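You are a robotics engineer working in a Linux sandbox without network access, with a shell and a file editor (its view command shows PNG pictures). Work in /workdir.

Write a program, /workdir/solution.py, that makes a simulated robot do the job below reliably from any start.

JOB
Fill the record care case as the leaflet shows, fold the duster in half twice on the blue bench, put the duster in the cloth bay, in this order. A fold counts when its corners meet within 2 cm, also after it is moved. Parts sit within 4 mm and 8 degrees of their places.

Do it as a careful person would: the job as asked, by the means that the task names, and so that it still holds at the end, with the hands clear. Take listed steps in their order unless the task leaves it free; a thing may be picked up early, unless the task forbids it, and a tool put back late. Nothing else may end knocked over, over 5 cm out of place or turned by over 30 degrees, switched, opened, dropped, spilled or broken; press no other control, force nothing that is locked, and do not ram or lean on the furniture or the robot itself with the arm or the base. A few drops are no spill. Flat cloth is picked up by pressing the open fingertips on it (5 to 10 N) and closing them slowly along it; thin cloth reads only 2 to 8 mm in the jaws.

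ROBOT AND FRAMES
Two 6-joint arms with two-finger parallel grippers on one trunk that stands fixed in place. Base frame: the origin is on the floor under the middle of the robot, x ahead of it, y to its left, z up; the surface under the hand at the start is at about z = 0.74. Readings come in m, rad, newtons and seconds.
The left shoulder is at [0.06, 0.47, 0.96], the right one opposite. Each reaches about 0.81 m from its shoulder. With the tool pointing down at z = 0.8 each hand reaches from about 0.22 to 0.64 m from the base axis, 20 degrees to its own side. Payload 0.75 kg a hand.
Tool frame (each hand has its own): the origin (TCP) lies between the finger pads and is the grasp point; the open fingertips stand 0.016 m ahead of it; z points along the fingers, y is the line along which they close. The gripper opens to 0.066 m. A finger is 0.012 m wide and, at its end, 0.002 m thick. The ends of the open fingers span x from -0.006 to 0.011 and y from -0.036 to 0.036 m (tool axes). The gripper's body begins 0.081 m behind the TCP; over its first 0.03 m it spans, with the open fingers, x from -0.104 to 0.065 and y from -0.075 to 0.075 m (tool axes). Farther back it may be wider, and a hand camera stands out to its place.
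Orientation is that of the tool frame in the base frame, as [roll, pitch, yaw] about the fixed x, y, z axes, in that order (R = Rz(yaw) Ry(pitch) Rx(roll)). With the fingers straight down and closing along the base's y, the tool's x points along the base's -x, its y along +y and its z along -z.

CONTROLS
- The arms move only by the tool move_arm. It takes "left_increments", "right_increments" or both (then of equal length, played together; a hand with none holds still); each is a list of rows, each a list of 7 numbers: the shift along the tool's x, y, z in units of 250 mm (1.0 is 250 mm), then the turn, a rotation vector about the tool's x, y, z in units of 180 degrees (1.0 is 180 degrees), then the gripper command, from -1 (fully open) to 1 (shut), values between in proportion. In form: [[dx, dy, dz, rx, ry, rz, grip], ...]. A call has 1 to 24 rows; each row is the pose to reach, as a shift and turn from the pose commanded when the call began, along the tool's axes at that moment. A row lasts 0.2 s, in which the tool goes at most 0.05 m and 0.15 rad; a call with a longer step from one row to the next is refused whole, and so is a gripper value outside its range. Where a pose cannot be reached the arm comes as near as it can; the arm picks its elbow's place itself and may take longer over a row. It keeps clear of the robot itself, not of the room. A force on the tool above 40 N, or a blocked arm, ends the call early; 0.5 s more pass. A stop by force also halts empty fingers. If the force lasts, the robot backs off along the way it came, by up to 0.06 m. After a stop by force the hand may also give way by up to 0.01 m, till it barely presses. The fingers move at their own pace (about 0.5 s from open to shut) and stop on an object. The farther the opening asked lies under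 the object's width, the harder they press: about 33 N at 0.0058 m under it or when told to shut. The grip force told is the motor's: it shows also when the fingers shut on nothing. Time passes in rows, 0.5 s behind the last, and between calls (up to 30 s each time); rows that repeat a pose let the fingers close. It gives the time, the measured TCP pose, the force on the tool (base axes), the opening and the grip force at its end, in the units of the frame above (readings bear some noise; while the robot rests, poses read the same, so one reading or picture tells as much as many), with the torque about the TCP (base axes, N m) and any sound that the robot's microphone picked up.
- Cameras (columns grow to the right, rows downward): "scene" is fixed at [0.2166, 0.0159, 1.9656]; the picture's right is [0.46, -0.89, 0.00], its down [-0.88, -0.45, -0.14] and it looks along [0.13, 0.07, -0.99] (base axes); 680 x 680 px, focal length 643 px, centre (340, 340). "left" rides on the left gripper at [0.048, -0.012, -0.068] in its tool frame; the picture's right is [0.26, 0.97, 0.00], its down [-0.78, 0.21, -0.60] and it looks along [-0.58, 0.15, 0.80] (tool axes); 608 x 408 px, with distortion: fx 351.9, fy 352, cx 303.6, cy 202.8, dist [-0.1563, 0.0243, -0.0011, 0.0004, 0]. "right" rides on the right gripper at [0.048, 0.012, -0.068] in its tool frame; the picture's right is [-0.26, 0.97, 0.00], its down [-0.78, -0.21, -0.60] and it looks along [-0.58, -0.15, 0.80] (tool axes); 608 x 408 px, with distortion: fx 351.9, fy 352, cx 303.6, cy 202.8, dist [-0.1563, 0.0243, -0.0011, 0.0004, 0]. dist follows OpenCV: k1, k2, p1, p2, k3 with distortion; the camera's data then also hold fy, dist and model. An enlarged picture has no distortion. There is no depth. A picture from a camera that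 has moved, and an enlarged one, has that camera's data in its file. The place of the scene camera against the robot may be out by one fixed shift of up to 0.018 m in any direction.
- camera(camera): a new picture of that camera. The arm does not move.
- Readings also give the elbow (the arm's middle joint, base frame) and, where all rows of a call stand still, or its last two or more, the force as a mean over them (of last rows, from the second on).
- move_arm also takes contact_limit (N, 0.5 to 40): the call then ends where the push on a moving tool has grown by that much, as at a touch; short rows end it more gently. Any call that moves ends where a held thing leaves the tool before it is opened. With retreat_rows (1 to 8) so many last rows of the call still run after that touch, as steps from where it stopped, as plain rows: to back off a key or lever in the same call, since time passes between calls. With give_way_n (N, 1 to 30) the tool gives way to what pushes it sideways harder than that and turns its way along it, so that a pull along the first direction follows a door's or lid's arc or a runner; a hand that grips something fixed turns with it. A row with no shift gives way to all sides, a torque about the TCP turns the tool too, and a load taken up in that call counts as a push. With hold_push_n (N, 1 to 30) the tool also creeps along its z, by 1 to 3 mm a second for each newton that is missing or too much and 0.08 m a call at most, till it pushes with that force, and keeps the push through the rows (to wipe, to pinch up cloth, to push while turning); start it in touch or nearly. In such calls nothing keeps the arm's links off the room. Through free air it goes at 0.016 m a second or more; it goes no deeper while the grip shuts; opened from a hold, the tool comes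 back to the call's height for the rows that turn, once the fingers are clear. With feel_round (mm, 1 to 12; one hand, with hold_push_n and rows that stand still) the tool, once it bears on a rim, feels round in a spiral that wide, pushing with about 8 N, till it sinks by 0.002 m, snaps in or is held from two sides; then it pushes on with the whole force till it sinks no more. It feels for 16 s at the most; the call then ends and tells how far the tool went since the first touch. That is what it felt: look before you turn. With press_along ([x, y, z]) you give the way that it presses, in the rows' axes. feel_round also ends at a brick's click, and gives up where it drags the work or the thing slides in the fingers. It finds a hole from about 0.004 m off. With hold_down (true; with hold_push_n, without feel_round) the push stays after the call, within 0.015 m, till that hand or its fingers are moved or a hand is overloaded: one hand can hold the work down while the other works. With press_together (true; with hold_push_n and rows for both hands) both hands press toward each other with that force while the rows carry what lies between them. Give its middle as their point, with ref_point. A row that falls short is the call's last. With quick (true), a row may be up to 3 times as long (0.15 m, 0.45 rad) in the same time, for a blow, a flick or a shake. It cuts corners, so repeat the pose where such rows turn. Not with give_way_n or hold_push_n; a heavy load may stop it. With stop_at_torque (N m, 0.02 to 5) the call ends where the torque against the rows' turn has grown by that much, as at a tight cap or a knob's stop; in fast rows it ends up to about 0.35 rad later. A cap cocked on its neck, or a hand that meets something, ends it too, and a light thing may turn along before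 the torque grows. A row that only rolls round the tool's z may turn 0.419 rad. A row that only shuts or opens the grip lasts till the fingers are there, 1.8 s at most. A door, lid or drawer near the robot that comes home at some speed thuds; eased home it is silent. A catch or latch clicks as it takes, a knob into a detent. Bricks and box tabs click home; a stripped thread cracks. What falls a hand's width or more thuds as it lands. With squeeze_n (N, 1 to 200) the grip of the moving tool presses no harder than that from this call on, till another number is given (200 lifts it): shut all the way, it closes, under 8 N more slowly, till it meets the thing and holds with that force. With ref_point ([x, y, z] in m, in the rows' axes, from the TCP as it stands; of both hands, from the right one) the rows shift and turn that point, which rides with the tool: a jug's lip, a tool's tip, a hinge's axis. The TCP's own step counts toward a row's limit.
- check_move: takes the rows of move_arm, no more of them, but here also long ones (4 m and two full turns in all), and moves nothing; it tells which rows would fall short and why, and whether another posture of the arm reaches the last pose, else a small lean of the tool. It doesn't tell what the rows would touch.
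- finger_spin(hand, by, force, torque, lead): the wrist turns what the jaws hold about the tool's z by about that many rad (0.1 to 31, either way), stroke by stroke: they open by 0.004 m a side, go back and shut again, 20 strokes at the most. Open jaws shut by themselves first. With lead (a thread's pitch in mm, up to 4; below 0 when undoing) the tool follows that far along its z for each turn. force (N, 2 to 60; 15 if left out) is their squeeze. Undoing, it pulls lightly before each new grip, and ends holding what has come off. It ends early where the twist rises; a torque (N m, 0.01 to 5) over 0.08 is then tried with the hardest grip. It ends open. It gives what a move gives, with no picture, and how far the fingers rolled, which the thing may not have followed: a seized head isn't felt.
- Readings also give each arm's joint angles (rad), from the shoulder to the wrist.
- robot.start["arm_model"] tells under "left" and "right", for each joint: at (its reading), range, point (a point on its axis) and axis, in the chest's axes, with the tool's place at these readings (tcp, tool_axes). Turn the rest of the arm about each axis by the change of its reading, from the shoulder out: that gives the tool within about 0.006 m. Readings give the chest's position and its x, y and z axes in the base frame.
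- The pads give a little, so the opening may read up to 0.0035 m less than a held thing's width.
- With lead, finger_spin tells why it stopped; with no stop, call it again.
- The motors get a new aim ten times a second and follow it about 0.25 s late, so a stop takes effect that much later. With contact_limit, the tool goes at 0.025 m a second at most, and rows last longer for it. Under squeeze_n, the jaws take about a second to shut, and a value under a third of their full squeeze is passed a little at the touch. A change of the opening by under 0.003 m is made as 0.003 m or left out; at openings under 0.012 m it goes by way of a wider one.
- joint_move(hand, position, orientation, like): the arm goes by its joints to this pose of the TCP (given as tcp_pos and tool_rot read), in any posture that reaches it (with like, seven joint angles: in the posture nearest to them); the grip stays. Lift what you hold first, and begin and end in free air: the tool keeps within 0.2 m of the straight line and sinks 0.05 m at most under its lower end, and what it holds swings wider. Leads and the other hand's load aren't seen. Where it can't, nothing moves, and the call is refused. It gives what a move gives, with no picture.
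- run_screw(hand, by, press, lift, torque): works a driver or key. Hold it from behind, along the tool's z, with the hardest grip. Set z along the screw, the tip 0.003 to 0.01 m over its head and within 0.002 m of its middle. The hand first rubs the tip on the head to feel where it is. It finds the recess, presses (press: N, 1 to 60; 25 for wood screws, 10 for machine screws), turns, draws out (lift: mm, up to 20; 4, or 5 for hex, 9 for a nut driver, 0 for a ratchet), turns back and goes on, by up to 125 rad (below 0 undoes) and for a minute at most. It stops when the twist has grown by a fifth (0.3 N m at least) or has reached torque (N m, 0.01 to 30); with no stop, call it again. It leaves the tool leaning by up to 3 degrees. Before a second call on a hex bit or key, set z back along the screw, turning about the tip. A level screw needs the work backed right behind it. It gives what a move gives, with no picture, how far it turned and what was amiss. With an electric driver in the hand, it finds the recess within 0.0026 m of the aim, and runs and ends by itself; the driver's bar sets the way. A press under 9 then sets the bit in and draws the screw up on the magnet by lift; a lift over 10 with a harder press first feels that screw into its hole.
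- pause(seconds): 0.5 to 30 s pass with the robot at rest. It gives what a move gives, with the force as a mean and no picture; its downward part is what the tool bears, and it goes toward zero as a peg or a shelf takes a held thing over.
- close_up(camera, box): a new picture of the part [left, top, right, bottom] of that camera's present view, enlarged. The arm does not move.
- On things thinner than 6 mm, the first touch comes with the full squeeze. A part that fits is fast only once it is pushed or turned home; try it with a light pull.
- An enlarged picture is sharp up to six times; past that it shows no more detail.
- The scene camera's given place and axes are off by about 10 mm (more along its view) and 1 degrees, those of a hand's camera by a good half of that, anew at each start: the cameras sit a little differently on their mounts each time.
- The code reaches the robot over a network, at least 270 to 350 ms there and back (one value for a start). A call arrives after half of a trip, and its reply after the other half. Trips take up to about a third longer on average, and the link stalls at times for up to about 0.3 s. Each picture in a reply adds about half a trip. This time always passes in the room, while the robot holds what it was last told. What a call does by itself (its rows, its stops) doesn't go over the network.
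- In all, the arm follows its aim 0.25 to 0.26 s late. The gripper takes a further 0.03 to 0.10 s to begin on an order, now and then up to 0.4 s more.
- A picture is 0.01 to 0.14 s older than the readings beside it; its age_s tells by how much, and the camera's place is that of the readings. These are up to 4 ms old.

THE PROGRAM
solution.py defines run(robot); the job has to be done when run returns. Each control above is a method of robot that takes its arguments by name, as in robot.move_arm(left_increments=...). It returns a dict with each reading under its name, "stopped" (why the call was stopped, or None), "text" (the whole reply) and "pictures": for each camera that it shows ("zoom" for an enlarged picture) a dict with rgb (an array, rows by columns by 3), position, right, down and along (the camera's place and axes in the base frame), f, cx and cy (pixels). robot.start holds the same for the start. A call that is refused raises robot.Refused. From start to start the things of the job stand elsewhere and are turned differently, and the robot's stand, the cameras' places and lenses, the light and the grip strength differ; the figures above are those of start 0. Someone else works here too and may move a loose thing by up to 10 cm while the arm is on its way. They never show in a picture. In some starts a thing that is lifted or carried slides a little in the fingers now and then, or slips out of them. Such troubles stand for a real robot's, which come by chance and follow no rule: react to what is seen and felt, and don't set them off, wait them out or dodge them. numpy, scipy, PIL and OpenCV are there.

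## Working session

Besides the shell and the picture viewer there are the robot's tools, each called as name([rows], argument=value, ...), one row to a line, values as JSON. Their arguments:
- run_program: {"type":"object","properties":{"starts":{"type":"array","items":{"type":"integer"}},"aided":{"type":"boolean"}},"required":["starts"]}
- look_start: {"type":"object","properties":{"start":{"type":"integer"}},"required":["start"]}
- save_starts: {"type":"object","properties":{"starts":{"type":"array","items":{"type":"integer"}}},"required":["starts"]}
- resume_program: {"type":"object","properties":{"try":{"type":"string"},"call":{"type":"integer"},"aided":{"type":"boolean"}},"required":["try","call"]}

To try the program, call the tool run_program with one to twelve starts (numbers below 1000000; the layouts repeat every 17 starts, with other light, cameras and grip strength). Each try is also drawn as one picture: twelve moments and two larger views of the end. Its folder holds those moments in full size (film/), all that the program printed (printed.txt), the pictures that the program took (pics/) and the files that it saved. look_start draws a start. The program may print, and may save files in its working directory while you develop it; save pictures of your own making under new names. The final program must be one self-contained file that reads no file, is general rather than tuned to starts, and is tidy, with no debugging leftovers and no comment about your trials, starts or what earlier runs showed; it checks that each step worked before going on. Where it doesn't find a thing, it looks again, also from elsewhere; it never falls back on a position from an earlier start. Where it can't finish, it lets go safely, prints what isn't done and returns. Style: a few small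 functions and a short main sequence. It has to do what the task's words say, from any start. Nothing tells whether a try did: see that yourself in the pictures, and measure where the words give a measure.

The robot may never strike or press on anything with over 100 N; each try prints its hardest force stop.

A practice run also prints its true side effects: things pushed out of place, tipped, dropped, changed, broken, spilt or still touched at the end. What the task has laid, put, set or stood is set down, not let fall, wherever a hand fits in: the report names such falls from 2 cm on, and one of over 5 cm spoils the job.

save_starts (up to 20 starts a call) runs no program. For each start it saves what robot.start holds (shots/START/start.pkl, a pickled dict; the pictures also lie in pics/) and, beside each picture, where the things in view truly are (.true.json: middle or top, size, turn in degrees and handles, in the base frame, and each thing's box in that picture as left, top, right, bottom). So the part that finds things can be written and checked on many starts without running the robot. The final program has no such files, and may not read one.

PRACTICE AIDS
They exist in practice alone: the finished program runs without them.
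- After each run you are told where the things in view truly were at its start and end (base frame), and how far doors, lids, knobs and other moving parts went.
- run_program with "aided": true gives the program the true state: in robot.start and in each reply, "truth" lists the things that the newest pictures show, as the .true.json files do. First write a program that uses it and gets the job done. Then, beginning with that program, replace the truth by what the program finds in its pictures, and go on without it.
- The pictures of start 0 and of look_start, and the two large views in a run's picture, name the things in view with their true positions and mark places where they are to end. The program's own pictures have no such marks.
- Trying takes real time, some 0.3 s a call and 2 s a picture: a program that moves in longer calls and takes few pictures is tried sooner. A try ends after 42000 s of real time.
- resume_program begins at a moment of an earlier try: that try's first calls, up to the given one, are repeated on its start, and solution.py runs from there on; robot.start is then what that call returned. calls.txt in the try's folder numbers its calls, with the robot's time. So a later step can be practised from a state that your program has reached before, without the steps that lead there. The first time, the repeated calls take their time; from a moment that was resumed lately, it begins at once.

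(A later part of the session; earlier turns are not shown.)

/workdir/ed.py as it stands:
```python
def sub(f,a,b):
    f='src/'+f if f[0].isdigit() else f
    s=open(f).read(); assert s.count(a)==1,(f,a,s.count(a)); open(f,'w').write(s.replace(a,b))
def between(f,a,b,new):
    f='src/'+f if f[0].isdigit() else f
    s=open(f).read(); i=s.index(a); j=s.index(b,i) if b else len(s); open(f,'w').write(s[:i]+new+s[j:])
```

```bash
cd /workdir && wc -l src/*.py && cat src/60_cloth.py
```

```text
  117 src/10_geometry.py
  178 src/20_vision.py
  189 src/25_parts.py
  277 src/30_arm.py
  169 src/35_scene.py
  172 src/40_plan.py
  254 src/50_pack.py
  418 src/60_cloth.py
   48 src/70_main.py
 1822 total


# ---------------------------------------------------------------- seeing the duster

SIDE = 0.2995
HALF = SIDE / 2 + 0.02  # the most that a folded side may measure
Patch = namedtuple("Patch", "area border")  # points all over the duster, and along its edge where that is not hidden


def yellow_patch(view, middle, half, faint=0.5):
    """The duster as the view shows it within half of a point, with what its sheen makes faint; None if it does not."""
    cell = half / 280
    ticks = np.arange(-half, half, cell)
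    points = lift(grid(middle[0] + ticks, middle[1] + ticks), middle[2]).reshape(len(ticks), len(ticks), 3)
    pixels = view.project(points)
    yellow, known = -view.tints(pixels)[..., 1], view.shows(pixels)
    _, labels = cv2.connectedComponents(cv2.morphologyEx(((yellow > faint) & known).astype(np.uint8), cv2.MORPH_OPEN, np.ones((3, 3))))
    area = ((np.bincount(labels.ravel(), (yellow > 0.8).ravel()) * cell ** 2 > 0.002)[labels] & (labels > 0)).astype(np.uint8)
    if not area.any():
        return None
    cv2.drawContours(area, cv2.findContours(area, cv2.RETR_EXTERNAL, cv2.CHAIN_APPROX_NONE)[0], -1, 1, -1)
    edge = cv2.morphologyEx(area, cv2.MORPH_GRADIENT, cv2.getStructuringElement(cv2.MORPH_CROSS, (3, 3)))
    return Patch(points[area > 0], points[edge & cv2.erode(known.astype(np.uint8), np.ones((7, 7)), borderValue=0) > 0])


def beside_case(scene, view):
    """The view with the case and its parts blanked out."""
    view = without(view, scene.places)
    hide(view, apply(scene.case, grid((-1, 1), (-1, 1), (0, 1)) * (*CASE, RIM)))
    return view


def four_corners(patch):
    """Corners of the straight sides that fit a patch, leftward round from the near right; None if a side is hidden."""
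    corners = cv2.boxPoints(cv2.minAreaRect(patch.area[:, :2].astype(np.float32))).astype(float)
    around = corners - corners.mean(0)
    corners, points = corners[np.argsort(np.arctan2(around[:, 1], around[:, 0]))], patch.border[:, :2]
    for width in (0.025, 0.012, 0.006):
        lines = []
        for start, end in zip(corners, np.roll(corners, -1, 0)):
            along, length = unit(end - start), np.linalg.norm(end - start)
            s, d = ((points - start) @ [[along[0], -along[1]], [along[1], along[0]]]).T
            side = (np.abs(d) < width) & (s > width) & (s < length - width)
            if side.sum() < 40 or np.ptp(s[side]) < 0.4 * length:
                return None
            dx, dy, x, y = cv2.fitLine(points[side].astype(np.float32) * 1000, cv2.DIST_HUBER, 0, 0.01, 0.001).ravel()
            lines.append(np.cross((x / 1000, y / 1000, 1), (dx, dy, 0)))
        crossings = np.cross(np.roll(lines, 1, 0), lines)
        corners = crossings[:, :2] / crossings[:, 2:]
    return lift(corners, BENCH)


def overview(scene):
    """A new picture of the fixed camera."""
    view = View(scene.robot.camera(camera="scene")["pictures"]["scene"])
    view.T = scene.whole.T
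    return view


def find_duster(scene, view):
    return yellow_patch(beside_case(scene, view), scene.case[:3, 3] + (0.1, 0.3, 0), 0.55)


def see_duster(scene, arm):
    """Its corners as this hand's camera sees them, looking from other sides where that is needed."""
    scene.latest = overview(scene)
    patch = find_duster(scene, scene.latest)
    for attempt, turn in enumerate(TURNS):
        area = patch.area if patch else apply(scene.case, lift(grid((-0.1, 0.2), (0.2, 0.6)), 0))
        middle, size = (area.min(0) + area.max(0)) / 2, np.ptp(area, axis=0).max()
        if view := look_at(scene, arm, middle, 0.25 + 0.75 * size + 0.05 * min(attempt, 2), turn):
            patch = yellow_patch(beside_case(scene, view), middle, 0.6 * size + 0.08)
            if patch and (corners := four_corners(patch)) is not None:
                park(scene, arm)
                return corners
    raise Unfinished("the duster's outline was not found")


def duster_moved(scene):
    """Whether the fixed camera now shows it where the bench was bare, or bare bench where it was."""
    views = scene.latest, overview(scene)
    patches = [find_duster(scene, view) for view in views]
    return any(patch and shows_bench(view, patch.area[None, ::3]).mean() > 0.02 for patch, view in zip(patches, views[::-1]))


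def spans(corners):
    """Its two lengths away from the robot and its two lengths across."""
    return np.linalg.norm(corners[[[1, 2], [3, 2]]] - corners[[[0, 3], [0, 1]]], axis=-1)


def edge_touch(corners, side, inset):
    """The touch inside the middle of a side, heading inward; the sides are right, far, left and near."""
    start, end = corners[side], corners[(side + 1) % 4]
    inward = np.cross((0, 0, 1), unit(end - start))
    return np.r_[(start + end) / 2 + inset * inward, bearing(inward), 0, 0]


# ---------------------------------------------------------------- handling cloth
# A touch is where the fingertips are, their heading, and how they lean ahead and to the left (as tangents).

def touch_at(frame, x, y, z, yaw, ahead=0, left=0):
    return np.r_[apply(frame, (x, y, z)), heading(frame) + yaw, ahead, left]


def touching(touch):
    """The tool pose for a touch."""
    ahead, left = flat(0, 0, 0, touch[3])[:3, :2].T
    z = unit(touch[4] * ahead + touch[5] * left - (0, 0, 1))
    y, T = unit(left - z * (left @ z)), np.eye(4)
    T[:3, :3] = np.c_[np.cross(y, z), y, z]
< truncated lines 182-200 >
...[1] < 1.15:
            return T
    raise Unfinished("the duster is out of the %s hand's reach" % arm.side)


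def joint_paths(routes, step, level=False):
    """Each arm's way along its route of touches, all in step."""
    legs = [np.linalg.norm(np.diff(route, axis=0) * np.repeat([1, 0.15], 3), axis=1) for route in routes.values()]
    marks = np.r_[0, np.cumsum(np.max(legs, axis=0))]
    ticks = np.linspace(0, marks[-1], int(marks[-1] / step) + 2)[1:]
    between = {arm: np.transpose([np.interp(ticks, marks, column) for column in np.transpose(route)]) for arm, route in routes.items()}
    return {arm: [arm.joints(reaching(arm, touch, level)) for touch in touches] for arm, touches in between.items()}


def pushing(aim, push):
    """The joint aim with as much on top as makes the soft joints press straight down by push newtons."""
    levers = [forward(aim)[2, 3] - forward(aim + step)[2, 3] for step in 1e-4 * np.eye(6)]
    return aim + push * GIVE * levers / 1e-4


def press(scene, touches, openings, pushes):
    """Press the open fingertips on the cloth; gives the joint aims that keep them so."""
    poses, aims = {arm: reaching(arm, touch, True) for arm, touch in touches.items()}, {}
    if any(hand_room(scene, T, opening, None) < 0.001 for T, opening in zip(poses.values(), openings)):
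        raise Unfinished("there is no room for the hand at the duster")
    for (arm, T), opening, push in zip(poses.items(), openings, pushes):
        arm.grip = opening
        travel(scene, arm, raised(T, 0.04))
        down = arm.leads([arm.joints(raised(T, height)) for height in np.linspace(0.036, 0, 13)], False)
        aims[arm] = down + [pushing(down[-1], push * share) for share in (0.5, 1, 1, 1)]
    if duster_moved(scene):
        raise Retry("the duster is not where it was")
    play(aims)
    return {arm: rows[-1] for arm, rows in aims.items()}


def set_jaws(aims, openings):
    """Take the jaws to these openings at these aims. Cloth that shifts in them can end a call early."""
    for arm, opening in zip(aims, openings):
        arm.grip = opening
    for _ in range(2):
        with suppress(Retry):
            return play({arm: [aim] for arm, aim in aims.items()})


def holds_cloth(arm):
    return arm.grip == 0 and arm.opening > 0.0008


def carry(routes, step=0.015):
    """Take the pinched cloth from where the hands are along their routes."""
    paths = joint_paths({arm: [present_touch(arm, route[0][3]), *route] for arm, route in routes.items()}, step)
    for _ in range(4):
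        try:
            play({arm: arm.leads(path, True) for arm, path in paths.items()})
            paths = None
        except Retry:
            done = sum(np.linalg.norm(np.array(path) - arm.q, axis=1) for arm, path in paths.items()).argmin()
            paths = {arm: path[done:] for arm, path in paths.items()}
        if not all(map(holds_cloth, routes)):
            raise Retry("the duster is not in the jaws")
        if not paths:
            return
    raise Retry("an arm is held up")


def ruck(scene, touches, openings, pushes):
    """Push up a low wave in all layers, and leave it standing."""
    aims = press(scene, touches, openings, pushes)
    for gathered in np.linspace(0, 0.0165, 5)[1:]:
        set_jaws(aims, openings - gathered)
    with suppress(Retry):
        play({arm: arm.leads(arm.line(arm.T, raised(arm.T, 0.03), 0.005), True) for arm in touches})
    scene.latest = overview(scene)


def pinch(scene, touches, openings, pushes, creep=0, steps=10):
    """Press on the cloth, shut the jaws along it while the touches creep by so much, and lift the tips clear."""
    aims = press(scene, touches, openings, pushes)
    ways = {arm: arm.joints(reaching(arm, touch + creep, True)) - arm.joints(reaching(arm, touch, True)) for arm, touch in touches.items()}
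    for share in np.r_[1:steps + 1, steps] / steps:
        set_jaws({arm: aims[arm] + share * ways[arm] for arm in aims}, np.multiply(openings, 1 - share))
    carry({arm: [present_touch(arm, touch[3]) + (0, 0, 0.01, 0, 0, 0)] for arm, touch in touches.items()}, 0.004)


def pinch_wave(scene, touches, openings, pushes):
    """Pinch a wave in one go, before its inner layer can sink away.

    The left jaws go astride its crest, which their camera shows jutting out at the duster's edge.
    """
    (_, left), cell = touches, 0.00025
    view, frame = left.look(), flat(*touches[left][:4])
    outs, asides = np.arange(0, 0.016, cell), np.arange(-0.011, 0.011, cell)
    points = apply(frame, lift(grid(outs, asides), 0.018)).reshape(len(outs), len(asides), 3)
    juts = cell * (view.tints(view.project(points))[..., 1] < -0.45).sum(0)
    crest = np.average(asides, weights=np.maximum(juts - juts.max() + 0.001, 0))
    touches[left][:3] = apply(frame, (max(juts.max() - 0.011, -0.003), crest - 0.0003, 0))
    pinch(scene, touches, openings, pushes, steps=1)


def release(scene, arms):
    """Open the jaws slowly where they are, and take the hands away."""
    aims = {arm: backward(inv(arm.shoulder) @ arm.aim) for arm in arms if arm.grip == 0}
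    for opening in (0.008, 0.014, 0.02):
        set_jaws(aims, (opening, opening))
    for arm in arms:
        persist(arm.follow, arm.line(arm.T, raised(arm.T, 0.04), 0.006))
    for arm in arms:
        park(scene, arm)


def slide(scene, touches, goal):
    """Pull the cloth over the bench under the first hand's open fingertips; a second hand holds it down."""
    press(scene, touches, [OPEN, OPEN], [5, 20])
    arm, start = next(iter(touches.items()))
    path = [arm.q] + joint_paths({arm: [start, goal]}, 0.008, True)[arm]
    ways = np.clip(np.diff(path, axis=0) / 0.0012, -1, 1)
    ways[:, 1] = 1
    aims = [pushing(arm.lead(q, way), 5) for q, way in zip(path[1:], ways)]
    play({arm: aims + aims[-1:]})
    release(scene, touches)


# ---------------------------------------------------------------- folding the duster
# Both hands pinch the ends of the fold line and lift it, so that the halves hang side by side. They are laid down
# trailing, as a layer that is pushed keeps a wave; the second time they are drawn up over the bench's edge.
# Two layers are first rucked up with wide jaws, or the pinch would take the upper one alone.
# Pairs of figures are for the right and the left hand. The routes are the right hand's touches: in the folding frame
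# for the folds, in the case's frame into the bay.

SPREAD = np.array([0.17, 0.19])  # the middle of the duster before it is folded
Grip = namedtuple("Grip", "action nearer openings pushes")
Fold = namedtuple("Fold", "insets leans grips thickness route")
ONE_LAYER = [Grip(pinch, nearer=(0.001, 0.001), openings=(0.04, 0.04), pushes=(14, 14))]
TWO_LAYERS = [Grip(ruck, nearer=(0.0055, 0.0003), openings=(0.057, 0.0525), pushes=(25, 27)),
              Grip(pinch_wave, nearer=(0.0015, 0), openings=(0.028, 0.028), pushes=(22, 20))]
FIRST_FOLD = Fold(insets=(0.01, 0.012), leans=(0.45, 0), grips=ONE_LAYER, thickness=0.0008, route=[
    (0.14, 0.065, 0.16, 1.27, 0.5, 0), (0.108, 0.095, 0.16, 0.97, 0.5, 0), (0.073, 0.145, 0.16, 0.67, 0.5, 0),
    (0.03, 0.216, 0.147, 0.3, 0.4, 0.1), (0.032, 0.178, 0.125, 0.23, 0.3, 0.1), (0.035, 0.135, 0.095, 0.15, 0.2, 0.1),
    (0.037, 0.098, 0.06, 0.09, 0.1, 0.1), (0.04, 0.069, 0.025, 0.05, 0.1, 0.1), (0.04, 0.049, 0.004, 0.02, 0.1, 0.1)])
SECOND_FOLD = Fold(insets=(0.0145, 0.011), leans=(0.5, -0.25), grips=TWO_LAYERS, thickness=0.0024, route=[
    (-0.03, 0.061, 0.15, QUARTER_TURN, 0.5, 0.2), (-0.03, 0.061, 0.04, QUARTER_TURN, 0.5, 0.4),
    (0.02, 0.061, 0.012, QUARTER_TURN, 0.5, 0.3), (0.15, 0.061, 0.005, QUARTER_TURN, 0.5, 0.3)])
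INTO_BAY = [
    (0.04, 0.222, 0.052, 0.68, 0.3, 0.3), (0.066, 0.172, 0.052, 0.3, 0.3, 0.3), (0.05, 0.13, 0.042, -0.08, 0.3, 0.2),
    (0, 0.086, 0.024, -0.45, 0.3, 0.2), (-0.056, 0.026, 0.014, -0.62, 0.3, 0.2)]


def folding_frame(scene, left, right):
    """A frame on the bench's near edge, between the arms and clear of the case's left wall."""
    leftmost = apply(scene.case, lift(outline(CASE, 0, 0.01)[0], 0))[:, 1].max()
    return flat(scene.edge, max(leftmost, (left.foot + right.foot)[1, 3] / 2 + 0.02), BENCH)


def next_pull(frame, corners):
    """The pull by one side that the open duster needs to lie flat and square where both hands reach it, if any."""
    slack, off = SIDE - spans(corners).min(1), SPREAD - apply(inv(frame), corners.mean(0))[:2]
    askew = abs(edge_touch(corners, 0, 0)[3] - QUARTER_TURN)
    if slack.max() < 0.011 and np.abs(off).max() < 0.015 and askew < 0.08:
        return None
    axis = slack.argmax() if slack.max() > 0.011 else np.abs(off).argmax()
    outward = np.eye(2)[axis] * np.sign(off[axis])
    start = edge_touch(corners, int(np.round(bearing(outward) / QUARTER_TURN) + 1) % 4, 0.04)
    goal = touch_at(frame, *SPREAD + (SIDE / 2 - 0.04) * outward, 0, bearing(-outward))
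    goal[:2] += outward * max(slack[axis] + 0.005 - (goal - start)[:2] @ outward, 0)
    for touch in (start, goal):
        touch[3] = (touch[3] + 0.75 * np.pi) % np.pi - 0.75 * np.pi
    return start, goal


def smooth(scene, left, right, corners, slack):
    """Take a wave out of the once folded duster: one hand holds its near end, the other draws the far end away."""
    away = unit(corners[1:3].sum(0) - corners[[0, 3]].sum(0))
    start = np.r_[edge_touch(corners, 1, 0.05)[:3], bearing(away), 0, 0]
    hold = np.r_[edge_touch(corners, 3, 0.05)[:3], bearing(away) + QUARTER_TURN, 0.5, 0]
    slide(scene, {left: start, right: hold}, start + np.r_[(slack - 0.002) * away, 0, 0, 0])


def line_ends(scene, left, right, corners, way, grip):
    """The touches at the ends of the fold line; the right one lies farther in where the case is in its way."""
    for inset in way.insets[0] + np.arange(0, 0.013, 0.002):
        touch = edge_touch(corners, 0, inset) + (-grip.nearer[0], 0, 0, 0, way.leans[0], 0)
        if hand_room(scene, reaching(right, touch, True), grip.openings[0], None) > 0.001:
            break
    return {right: touch, left: np.r_[edge_touch(corners, 2, way.insets[1])[:3] - (grip.nearer[1], 0, 0), touch[3], way.leans[1], 0]}


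def fold(scene, left, right, corners, way):
    """Fold the duster along the line from the middle of its right side to the middle of its left side."""
    for grip in way.grips:
        grip.action(scene, line_ends(scene, left, right, corners, way, grip), grip.openings, grip.pushes)
    if not way.thickness < left.opening < 0.006:
        raise Retry("the left jaws have missed a layer, or hold a lump")
    lifted = {arm: present_touch(arm, QUARTER_TURN) + (0, 0, 0.15, 0, 0, 0) for arm in (right, left)}
    carry({arm: [touch] for arm, touch in lifted.items()})
    for arm, touch in lifted.items():
        arm.trim = arm.trim + arm.joints(reaching(arm, touch, False)) - arm.q
    width = np.linalg.norm((lifted[left] - lifted[right])[:2]) + 0.004
    route = [touch_at(folding_frame(scene, left, right), *touch) for touch in way.route]
    carry({right: route, left: [touch + (width * np.cos(touch[3]), width * np.sin(touch[3]), 0, 0, way.leans[1] - touch[4], 0) for touch in route]})
    release(scene, [left, right])


def fold_twice(scene, arms):
    """Look at the duster and take the next step with it, till it lies folded in four."""
    left, right = arms
    for _ in range(16):
        corners = see_duster(scene, left)
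        lengths = spans(corners).max(1)
        folded = lengths < 0.7 * SIDE
        if (lengths[folded] > HALF).any():
            raise Unfinished("the duster's corners do not meet")
        if folded.all():
            return
        try:
            if folded.any() and (slack := SIDE - spans(corners)[0].min()) > 0.008:
                smooth(scene, left, right, corners, slack)
            elif folded.any():
                fold(scene, left, right, corners, SECOND_FOLD)
            elif pull := next_pull(folding_frame(scene, left, right), corners):
                slide(scene, {left: pull[0]}, pull[1])
            else:
                fold(scene, left, right, corners, FIRST_FOLD)
        except Retry:
            release(scene, arms)
    raise Unfinished("the duster could not be folded")


# ---------------------------------------------------------------- putting the duster in its bay

def corner_tip(scene, arm, guess, inward):
    """Where a corner's tip is, from two close views, as it may stand up."""
    crossings, points = [], []
    for turn in (-0.6, 0.4):
        view = look_at(scene, arm, guess + 0.01 * inward, 0.18, turn)
        patch = view and yellow_patch(beside_case(scene, view), guess + 0.03 * inward, 0.07)
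        if patch is None:
            raise Retry("the duster's corner is not where it was")
        depths = patch.area @ inward
        points.append(patch.area[depths < depths.min() + 0.001].mean(0))
        ray = unit(points[-1] - view.T[:3, 3])
        crossings.append(np.eye(3) - np.outer(ray, ray))
    return np.r_[np.linalg.solve(sum(crossings), sum(map(np.dot, crossings, points)))[:2], BENCH]


def draw_in(scene, arm, bite):
    """Take the closed corner, where all layers join, and draw the duster in a curve over the wall into the bay.

    One finger holds the layers down; the other, a little lower, sweeps the tip up against it.
    A small bite takes all layers, where a large one would take only the upper two.
    """
    corners = see_duster(scene, arm)
    inward = unit(corners[3] - corners[1])
    ahead, tip = np.cross(inward, (0, 0, 1)), corner_tip(scene, arm, corners[1], inward)
    opening = bite + 0.005
    touch = np.r_[tip + (bite - opening / 2) * inward + 0.007 * ahead, bearing(ahead), 0.2, 0.05]
    pinch(scene, {arm: touch}, [opening], [20], np.r_[(opening / 2 + 0.002) * inward, 0, 0, 0.07])
    carry({arm: [touch_at(scene.case, *touch) for touch in INTO_BAY]}, 0.01)


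def in_bay(scene, arm):
    """Whether the hand's camera shows the duster inside the bay, no larger than a neat quarter."""
    middle = apply(scene.case, (*BAY[0], FLOOR + 0.004))
    view = look_at(scene, arm, middle + (0, 0.03, 0), 0.42, 0)
    patch = view and yellow_patch(without(view, scene.places), middle, 0.2, faint=0.65)
    park(scene, arm)
    if patch is None:
        return False
    size = cv2.minAreaRect(patch.area[:, :2].astype(np.float32))[1]
    return within(BAY, apply(inv(scene.case), patch.area)).min() > -0.012 and max(size) < HALF


def stow(scene, arms):
    """Lay the folded duster in the bay, and see that all is in its place."""
    right = arms[1]
    for bite in (0.02, 0.023, 0.026, 0.03):
        survey(scene, arms)
        try:
            draw_in(scene, right, bite)
            break
        except Retry:
            continue
        finally:
            release(scene, [right])
    survey(scene, arms)
    if not in_bay(scene, right):
        raise Unfinished("the duster does not lie folded in its bay")
    for part in PARTS:
        if not scene.seated(part):
            raise Unfinished("the %s has left its pocket" % part.name)
```

```bash
cd /workdir && python3 - <<'E'
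from ed import *
sub('src/60_cloth.py','thickness=0.0024','thickness=0.0021')
E
sed -n 108,132p src/60_cloth.py; cat src/70_main.py; cat src/50_pack.py
```

```text
    z = unit(touch[4] * ahead + touch[5] * left - (0, 0, 1))
    y, T = unit(left - z * (left @ z)), np.eye(4)
    T[:3, :3] = np.c_[np.cross(y, z), y, z]
    return raised(pose(touch[:3]) @ T, 0.0085 * abs(T[2, 0])) @ pose(-PAD)


def present_touch(arm, near):
    """The touch of a hand as it stands, with its heading counted near to this angle."""
    T = arm.T
    yaw = bearing(T[:3, 1] - T[:3, 2] * T[2, 1] / T[2, 2]) - QUARTER_TURN
    lean = apply(flat(0, 0, 0, -yaw), T[:3, 2] / -T[2, 2])[:2]
    return np.r_[apply(raised(T, -0.0085 * abs(T[2, 0])), PAD), near + (yaw - near + np.pi) % (2 * np.pi) - np.pi, lean]


def reaching(arm, touch, level):
    """That pose, leaning farther where the arm's reach needs it; level turns the hand so that it need not roll."""
    out = unit(apply(flat(0, 0, 0, -touch[3]), touch[:3] - arm.foot[:3, 3])[:2])
    against = min(out @ unit(touch[4:]), 0) * min(np.linalg.norm(touch[4:]) / 0.3, 1)
    more = (np.arctan(out[1] / out[0]), np.sign(out[0]), 0) if level else (0, *unit(out - against * unit(touch[4:])))
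    for lean in np.tan(np.arange(0, 1.25, 0.01)):
        T = touching(touch + lean * np.r_[0, 0, 0, more])
        if arm.joints(T)[2] > 0.7 and arm.joints(T)[1] < 1.15:
            return T
    raise Unfinished("the duster is out of the %s hand's reach" % arm.side)



# ---------------------------------------------------------------- the job

def get_ready(robot, arms):
    """Clear the fixed camera's view, find the case, and calibrate both arms on it."""
    eye = robot.start["pictures"]["scene"]["position"]
    for postures in zip(*[parkings(arm, eye) for arm in arms]):
        for arm, q in zip(arms, postures):
            arm.parking = q
            persist(arm.swing_aside)
        with suppress(Unfinished):
            scene = Scene(robot)
            break
    else:
        raise Unfinished("the case was not found")
    for arm in arms:
        calibrate(arm, scene.case)
        persist(arm.swing_aside)
    return scene


def give_up(arm):
    """Set down what the hand holds, let go and lift the hand clear."""
    def rows(heights):
        return {arm.side + "_increments": [arm.row(raised(arm.aim, height)) for height in heights]}

    with suppress(arm.robot.Refused):
        if arm.grip == 0:
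            arm.robot.move_arm(**rows(np.linspace(-0.01, -0.24, 24)), contact_limit=15)
            arm.grip = min(arm.opening + 2 * EASE + 0.004, OPEN)
            arm.robot.move_arm(**rows([0, 0, 0]))
        if arm.T[2, 3] < SAFE:
            arm.robot.move_arm(**rows(np.linspace(0.01, 0.12, 12)))


def run(robot):
    arms = [Arm(robot, "left"), Arm(robot, "right")]
    steps = {"fill the case": pack, "fold the duster twice": fold_twice, "put the duster in its bay": stow}
    try:
        scene = get_ready(robot, arms)
        for name, step in list(steps.items()):
            step(scene, arms)
            del steps[name]
    except (Unfinished, Retry, robot.Refused) as trouble:
        for arm in arms:
            give_up(arm)
        print("Stopped: %s. Not done: %s." % (trouble, "; ".join(steps)))


# ---------------------------------------------------------------- packing the case

SLIDE = 0.02  # room under a carried part, as it may slide down in the fingers
TURNS = (0, 0.4, -0.4, 0.8, -0.8, 1.3)  # of the hand, to look from other sides


def travel(scene, arm, goal, part=None, held=None):
    """Go to a pose, up, across and down, no higher than it takes to pass over everything."""
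    points = hand_points(round(arm.grip if part is None else part.width, 3))
    if part is not None:
        points = np.vstack([points, apply(held, part.mesh[::2, ::3]).reshape(-1, 3)])
    start, pace, arm.trim = arm.T, 1 / (1 + 0.5 * arm.load), np.zeros(6)
    room = 0.012 if part is None else SLIDE
    for level in BENCH + np.arange(0.015, 0.25, 0.012):
        ends = [raised(T, max(level - apply(T, points)[:, 2].min(), 0)) for T in (start, goal)]
        path = sweep(*map(arm.joints, ends), pace)
        between = [arm.place(q) for q in np.linspace(arm.joints(ends[0]), path[-1], int(3 * len(path) * pace) + 2)]
        if all(scene.clearance(cloud, [part]) > room and cloud[:, 2].min() > BENCH + room for cloud in (apply(T, points) for T in between)):
            break
    arm.follow(arm.line(start, ends[0], 0.015 * pace) + path + arm.line(ends[1], goal, 0.015 * pace))


def persist(step, *arguments):
    """Do a step that can be taken up again from wherever an arm was stopped."""
    for _ in range(3):
        with suppress(Retry):
            return step(*arguments)
    raise Unfinished("an arm is held up")


def park(scene, arm):
    persist(travel, scene, arm, arm.place(arm.parking))
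    persist(arm.jump, arm.place(arm.parking))


def look_at(scene, arm, point, distance, turn):
    """A view of a point between the open fingertips, from as nearly above as the hand gets; None if it cannot."""
    mount, arm.grip = arm.mount[:3, 3], OPEN
    for tilt in np.arange(-0.25, 0.9, 0.05):
        turned = tool((0, 0, 0), bearing(point - arm.foot[:3, 3]) + turn, tilt)
        T = pose(point - apply(turned, mount + distance * unit(PAD - mount))) @ turned
        if arm.reaches(T) and arm.joints(T)[2] > 0.7:
            persist(travel, scene, arm, T)
            return arm.look()
    return None


def inspect(scene, arms, part, wide):
    """Look from close by how a part has come to rest, as the wide view alone cannot tell its height nor always its side."""
    guess = scene.places[part]
    middle = apply(guess, part.middle)
    arm, ray = min(arms, key=lambda arm: np.linalg.norm(arm.foot[:3, 3] - middle)), wide.T[:3, 3] - middle
    if view := look_at(scene, arm, middle, 0.2, 0):
        rolls = QUARTER_TURN * np.array([(0, 0, 0), (1, 0, 0), (2, 0, 0), (3, 0, 0), (0, 1, 0), (0, 3, 0)])
        guesses = [pose(z * ray / ray[2]) @ about(middle, (0, 0, yaw)) @ guess @ about(part.middle, roll)
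                   for z, yaw, roll in product(np.arange(-0.016, 0.035, 0.008), (0, -0.3, 0.3), rolls)]
        T, match = max((fit_part(view, part, T, 0.006, 0.2, 0.005, [wide]) for T in guesses), key=lambda fit: fit[1])
        T = fit_part(view, part, T, 0.003, 0.1, 0.003, [wide])[0]
        lowest = min(apply(T, part.mesh).reshape(-1, 3), key=lambda point: point[2])
        gap = lowest[2] - support(scene.case, lowest)
        if match > LIKELY:
            scene.places[part] = raised(T, -gap) if abs(gap) < 0.004 else T
        park(scene, arm)


def survey(scene, arms, lost=None):
    """Look where everything stands; what the fixed camera does not show is looked for with the hands' cameras."""
    middle = apply(scene.case, (0.15, 0, 0))
    wide = scene.zoom(middle, 0.38)
    scene.find_case(wide)
    scene.find_leaflet(wide)
    scene.find_bare(wide)
    missing = scene.find_parts(wide, PARTS)
    for turn, arm in product(TURNS, arms):
        if missing and (view := look_at(scene, arm, middle, 0.42, turn)):
            missing = scene.find_parts(view, missing)
            park(scene, arm)
    if missing:
        raise Unfinished("the %s was not found" % missing[0].name)
    for part in PARTS:
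        if scene.astray(part) or part is lost:
            inspect(scene, arms, part, wide)


def see_part(scene, arm, part, guess):
    """The part on its surface as the hand camera sees it now."""
    T, match = fit_part(scene.unblocked(arm.look(), part, guess), part, guess, 0.004, rise=0.001)
    if match < LIKELY or np.linalg.norm(T[:3, 3] - guess[:3, 3]) > 0.008:
        raise Retry("the %s is not where it was" % part.name)
    return T


def see_held(view, arm, part, held):
    """The part in the tool frame, also where it has clearly slid or pivoted in the fingers."""
    view, points = without(view, {}), apply(held, part.mesh).reshape(-1, 3)
    hide(view, apply(arm.T, points[np.abs(points[:, 1]) < part.width / 2 + 0.002]), 0)
    tilt = 0.06 if part.long else 0.015
    fits = [(0, *fit_part(view, part, arm.T @ held, 0.002, tilt, rise=0.001))]
    fits += [(0.15, *fit_part(view, part, raised(arm.T @ held, z), 0.0015, tilt, rise=0.003)) for z in np.arange(-0.02, 0.018, 0.004)]
    fits += [(0.3, *fit_part(view, part, arm.T @ about(PAD, (0, turn, 0)) @ held, 0.002, 0.06, rise=0.002)) for turn in (-0.4, -0.2, 0.2, 0.4)]
    _, T, match = max(fits, key=lambda fit: fit[2] - fit[0])
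    if match < 0.5 or abs(arm.opening - part.width) > 0.005:
        raise Retry("the %s has slipped in the fingers" % part.name)
    return inv(arm.T) @ T


def see_case(scene, view, guess, places):
    """The case as the hand camera sees it now, if enough of it shows beside these parts."""
    view = without(view, places)
    if len(edge_pixels(view, case_edges, guess)[0]) < 60:
        return guess
    case, share, _ = fit_case(view, guess, (0.003, 0.003, 0.002, 0.006, 0.006, 0.01), (12, 8, 5, 3, 2, 2))
    if share < 0.5:
        raise Retry("the case is not where it was")
    return case


def see_seated(view, part, home):
    """A part that was let go in its pocket: there, unless it clearly stands higher or askew."""
    settled = fit_part(view, part.sunk(), home, 0.002, 0.02, rise=0.0005)
    perches = [fit_part(view, part.sunk(), raised(home, z), 0.002, 0.1, rise=0.002) for z in (0.004, 0.008, DEPTH)]
    T, match = max(perches, key=lambda fit: fit[1])
    return T if match > settled[1] + 0.15 and (T[2, 3] > home[2, 3] + 0.0035 or T[2, 2] < UPRIGHT) else home


def take(scene, part, grasp):
    """Shut the jaws on a part, looking at it again on the way."""
    arm, place = grasp.arm, scene.places[part]
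    relative, arm.grip = inv(place) @ grasp.T, grasp.opening
    rise = apply(place, part.mesh)[..., 2].max() + 0.012 - apply(grasp.T, hand_points(OPEN))[:, 2].min()
    backs = [pose(rise * (np.array([0, 0, 1]) - share * np.r_[grasp.T[:2, 2], 0])) for share in (1, 0.5, 0)]
    back = max(backs, key=lambda back: min(hand_room(scene, blend(np.eye(4), back, k) @ grasp.T, grasp.opening, part) for k in (0.3, 0.6, 1)).clip(max=0.007))
    travel(scene, arm, back @ grasp.T)
    seen = see_part(scene, arm, part, place)
    T = raised(seen, place[2, 3] - seen[2, 3]) @ relative
    arm.settle(back @ T, blend(np.eye(4), back, 0.7) @ T, 0.002)
    arm.settle(blend(np.eye(4), back, 0.7) @ T, T, 0.0018)
    arm.stay([part.width + 0.004, 0, 0, 0])
    if abs(arm.opening - part.width) > 0.005:
        raise Retry("the jaws missed the %s" % part.name)
    arm.load = part.load
    return inv(arm.T) @ T @ grasp.held


def let_go(scene, arm, part):
    arm.load = 0.0
    arm.follow([arm.q])
    arm.stay([part.width + 2 * EASE] * 3)
    arm.move(raised(arm.T, 0.035), step=0.008)


def set_down(scene, arm, part, held, goal):
    """Stand the held part on the bench or in the bay."""
    travel(scene, arm, raised(goal, SLIDE) @ inv(held), part, held)
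    T = goal @ inv(see_held(arm.look(), arm, part, held))
    arm.lower(raised(T, 0.012), raised(T, -0.001))
    scene.places[part] = goal
    let_go(scene, arm, part)


def drag(scene, arm, part, held, goal):
    """Slide the held part over the bench."""
    arm.load = part.load / 2
    try:
        arm.move(pose(np.r_[(goal - arm.T @ held)[:2, 3], 0]) @ arm.T, step=0.004)
    finally:
        scene.places[part] = arm.T @ held
    let_go(scene, arm, part)


def nearest_turn(part, goal, T):
    """The goal, turned about its axis as much like T as the part's shape allows."""
    turn, step = heading(inv(goal) @ T), 2 * np.pi / part.symmetry
    return goal @ flat(0, 0, 0, turn if part.round else step * np.round(turn / step))


def shifted(T, ahead, aside, up):
    """The tool pose T shifted on the level, across and along its closing line, and up."""
    left = unit(T[:3, 1] * (1, 1, 0))
    return pose(ahead * np.cross(left, (0, 0, 1)) + aside * left + (0, 0, up)) @ T


def sink(arm, T, bottom):
    """Lower a part into its pocket, from where T has it on the floor; tells whether it went in.

    One that catches with its edge tips in; it is then pushed on toward its lower end.
    """
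    if arm.lower(raised(T, DEPTH + 0.01), raised(T, DEPTH - 0.0055))[2] > 0.003:
        return False
    return any(arm.lower(shifted(T, ahead, 0, DEPTH - 0.0055 + abs(ahead)), shifted(T, ahead / 2, 0, bottom))[2] < 0.0035
               for ahead in (0, 0.0025, -0.0025))


def insert(scene, arm, part, held, goal):
    """Bring the held part over its pocket by what the hand camera sees, and feel round till it goes in."""
    case, local = scene.case, inv(scene.case) @ goal
    others = {other: inv(case) @ T for other, T in scene.places.items() if other is not part}
    travel(scene, arm, raised(goal, DEPTH + SLIDE) @ inv(held), part, held)
    for ahead, aside in np.array([(3, 0), (11, 0), (-6, 0), (3, 9), (3, -9), (3, 0), (19, 0), (-14, 0)]) / 10000:
        view = arm.look()
        held = see_held(view, arm, part, held)
        case = see_case(scene, view, case, {**{other: case @ T for other, T in others.items()}, part: arm.T @ held})
        T = shifted(nearest_turn(part, case @ local, arm.T @ held) @ inv(held), ahead, aside, 0)
        bottom = max(FOAM + 0.0005 - apply(inv(case) @ T, hand_points(round(part.width, 3)))[:, 2].min(), -0.001)
        if bottom > DEPTH / 2 or hand_room(scene, T, part.width, part) < -0.002:
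            raise Retry("the %s cannot go in as it is held" % part.name)
        arm.settle(raised(T, DEPTH + 0.015), raised(T, DEPTH + 0.004), 0.0006)
        if sink(arm, T, bottom):
            scene.places[part] = goal
            let_go(scene, arm, part)
            view = arm.look()
            case = see_case(scene, view, case, {other: case @ T for other, T in {**others, part: local}.items()})
            scene.places[part] = scene.case @ inv(case) @ see_seated(view, part, case @ local)
            return
        arm.move(raised(T, DEPTH + 0.012), step=0.004)
    raise Retry("the %s does not go in" % part.name)


def withdraw(scene, arms, move, held):
    """After a step has failed: set down a part that is still held, by feel as it may have slid, and let go."""
    arm, part = move.grasp.arm, move.part
    if held is not None and arm.grip == 0 and arm.opening > 0.005:
        T = scene.places[part] @ inv(held)
        if np.linalg.norm((arm.T - T)[:2, 3]) > 0.008:
            goal = best_move(scene, part, [move.grasp], resting_places(scene, arms, part), np.inf, set_down).goal
            T = T if goal is None else goal @ inv(held)
            travel(scene, arm, raised(T, 2 * SLIDE), part, inv(T) @ raised(T @ held, -SLIDE))
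        for height in np.arange(0, arm.T[2, 3] - T[2, 3], 0.008)[::-1]:
            if arm.lower(arm.T, raised(T, height))[2] > 0.005:
                break
        scene.places[part] = T @ held
    let_go(scene, arm, part)


def pack(scene, arms):
    """Put the parts in their pockets, in the order of the leaflet."""
    lost = None
    for _ in range(40):
        survey(scene, arms, lost)
        waiting = [part for part in PARTS if not scene.seated(part)]
        if not waiting:
            return
        move, held, lost = plan_move(scene, arms, waiting[0]), None, None
        try:
            held = take(scene, move.part, move.grasp)
            move.put(scene, move.grasp.arm, move.part, held, move.goal)
        except Retry:
            scene.failed.append(move.grasp.T)
            persist(withdraw, scene, arms, move, held)
            lost = None if held is None else move.part
        park(scene, move.grasp.arm)
    raise Unfinished("the %s is not in its pocket" % waiting[0].name)
```

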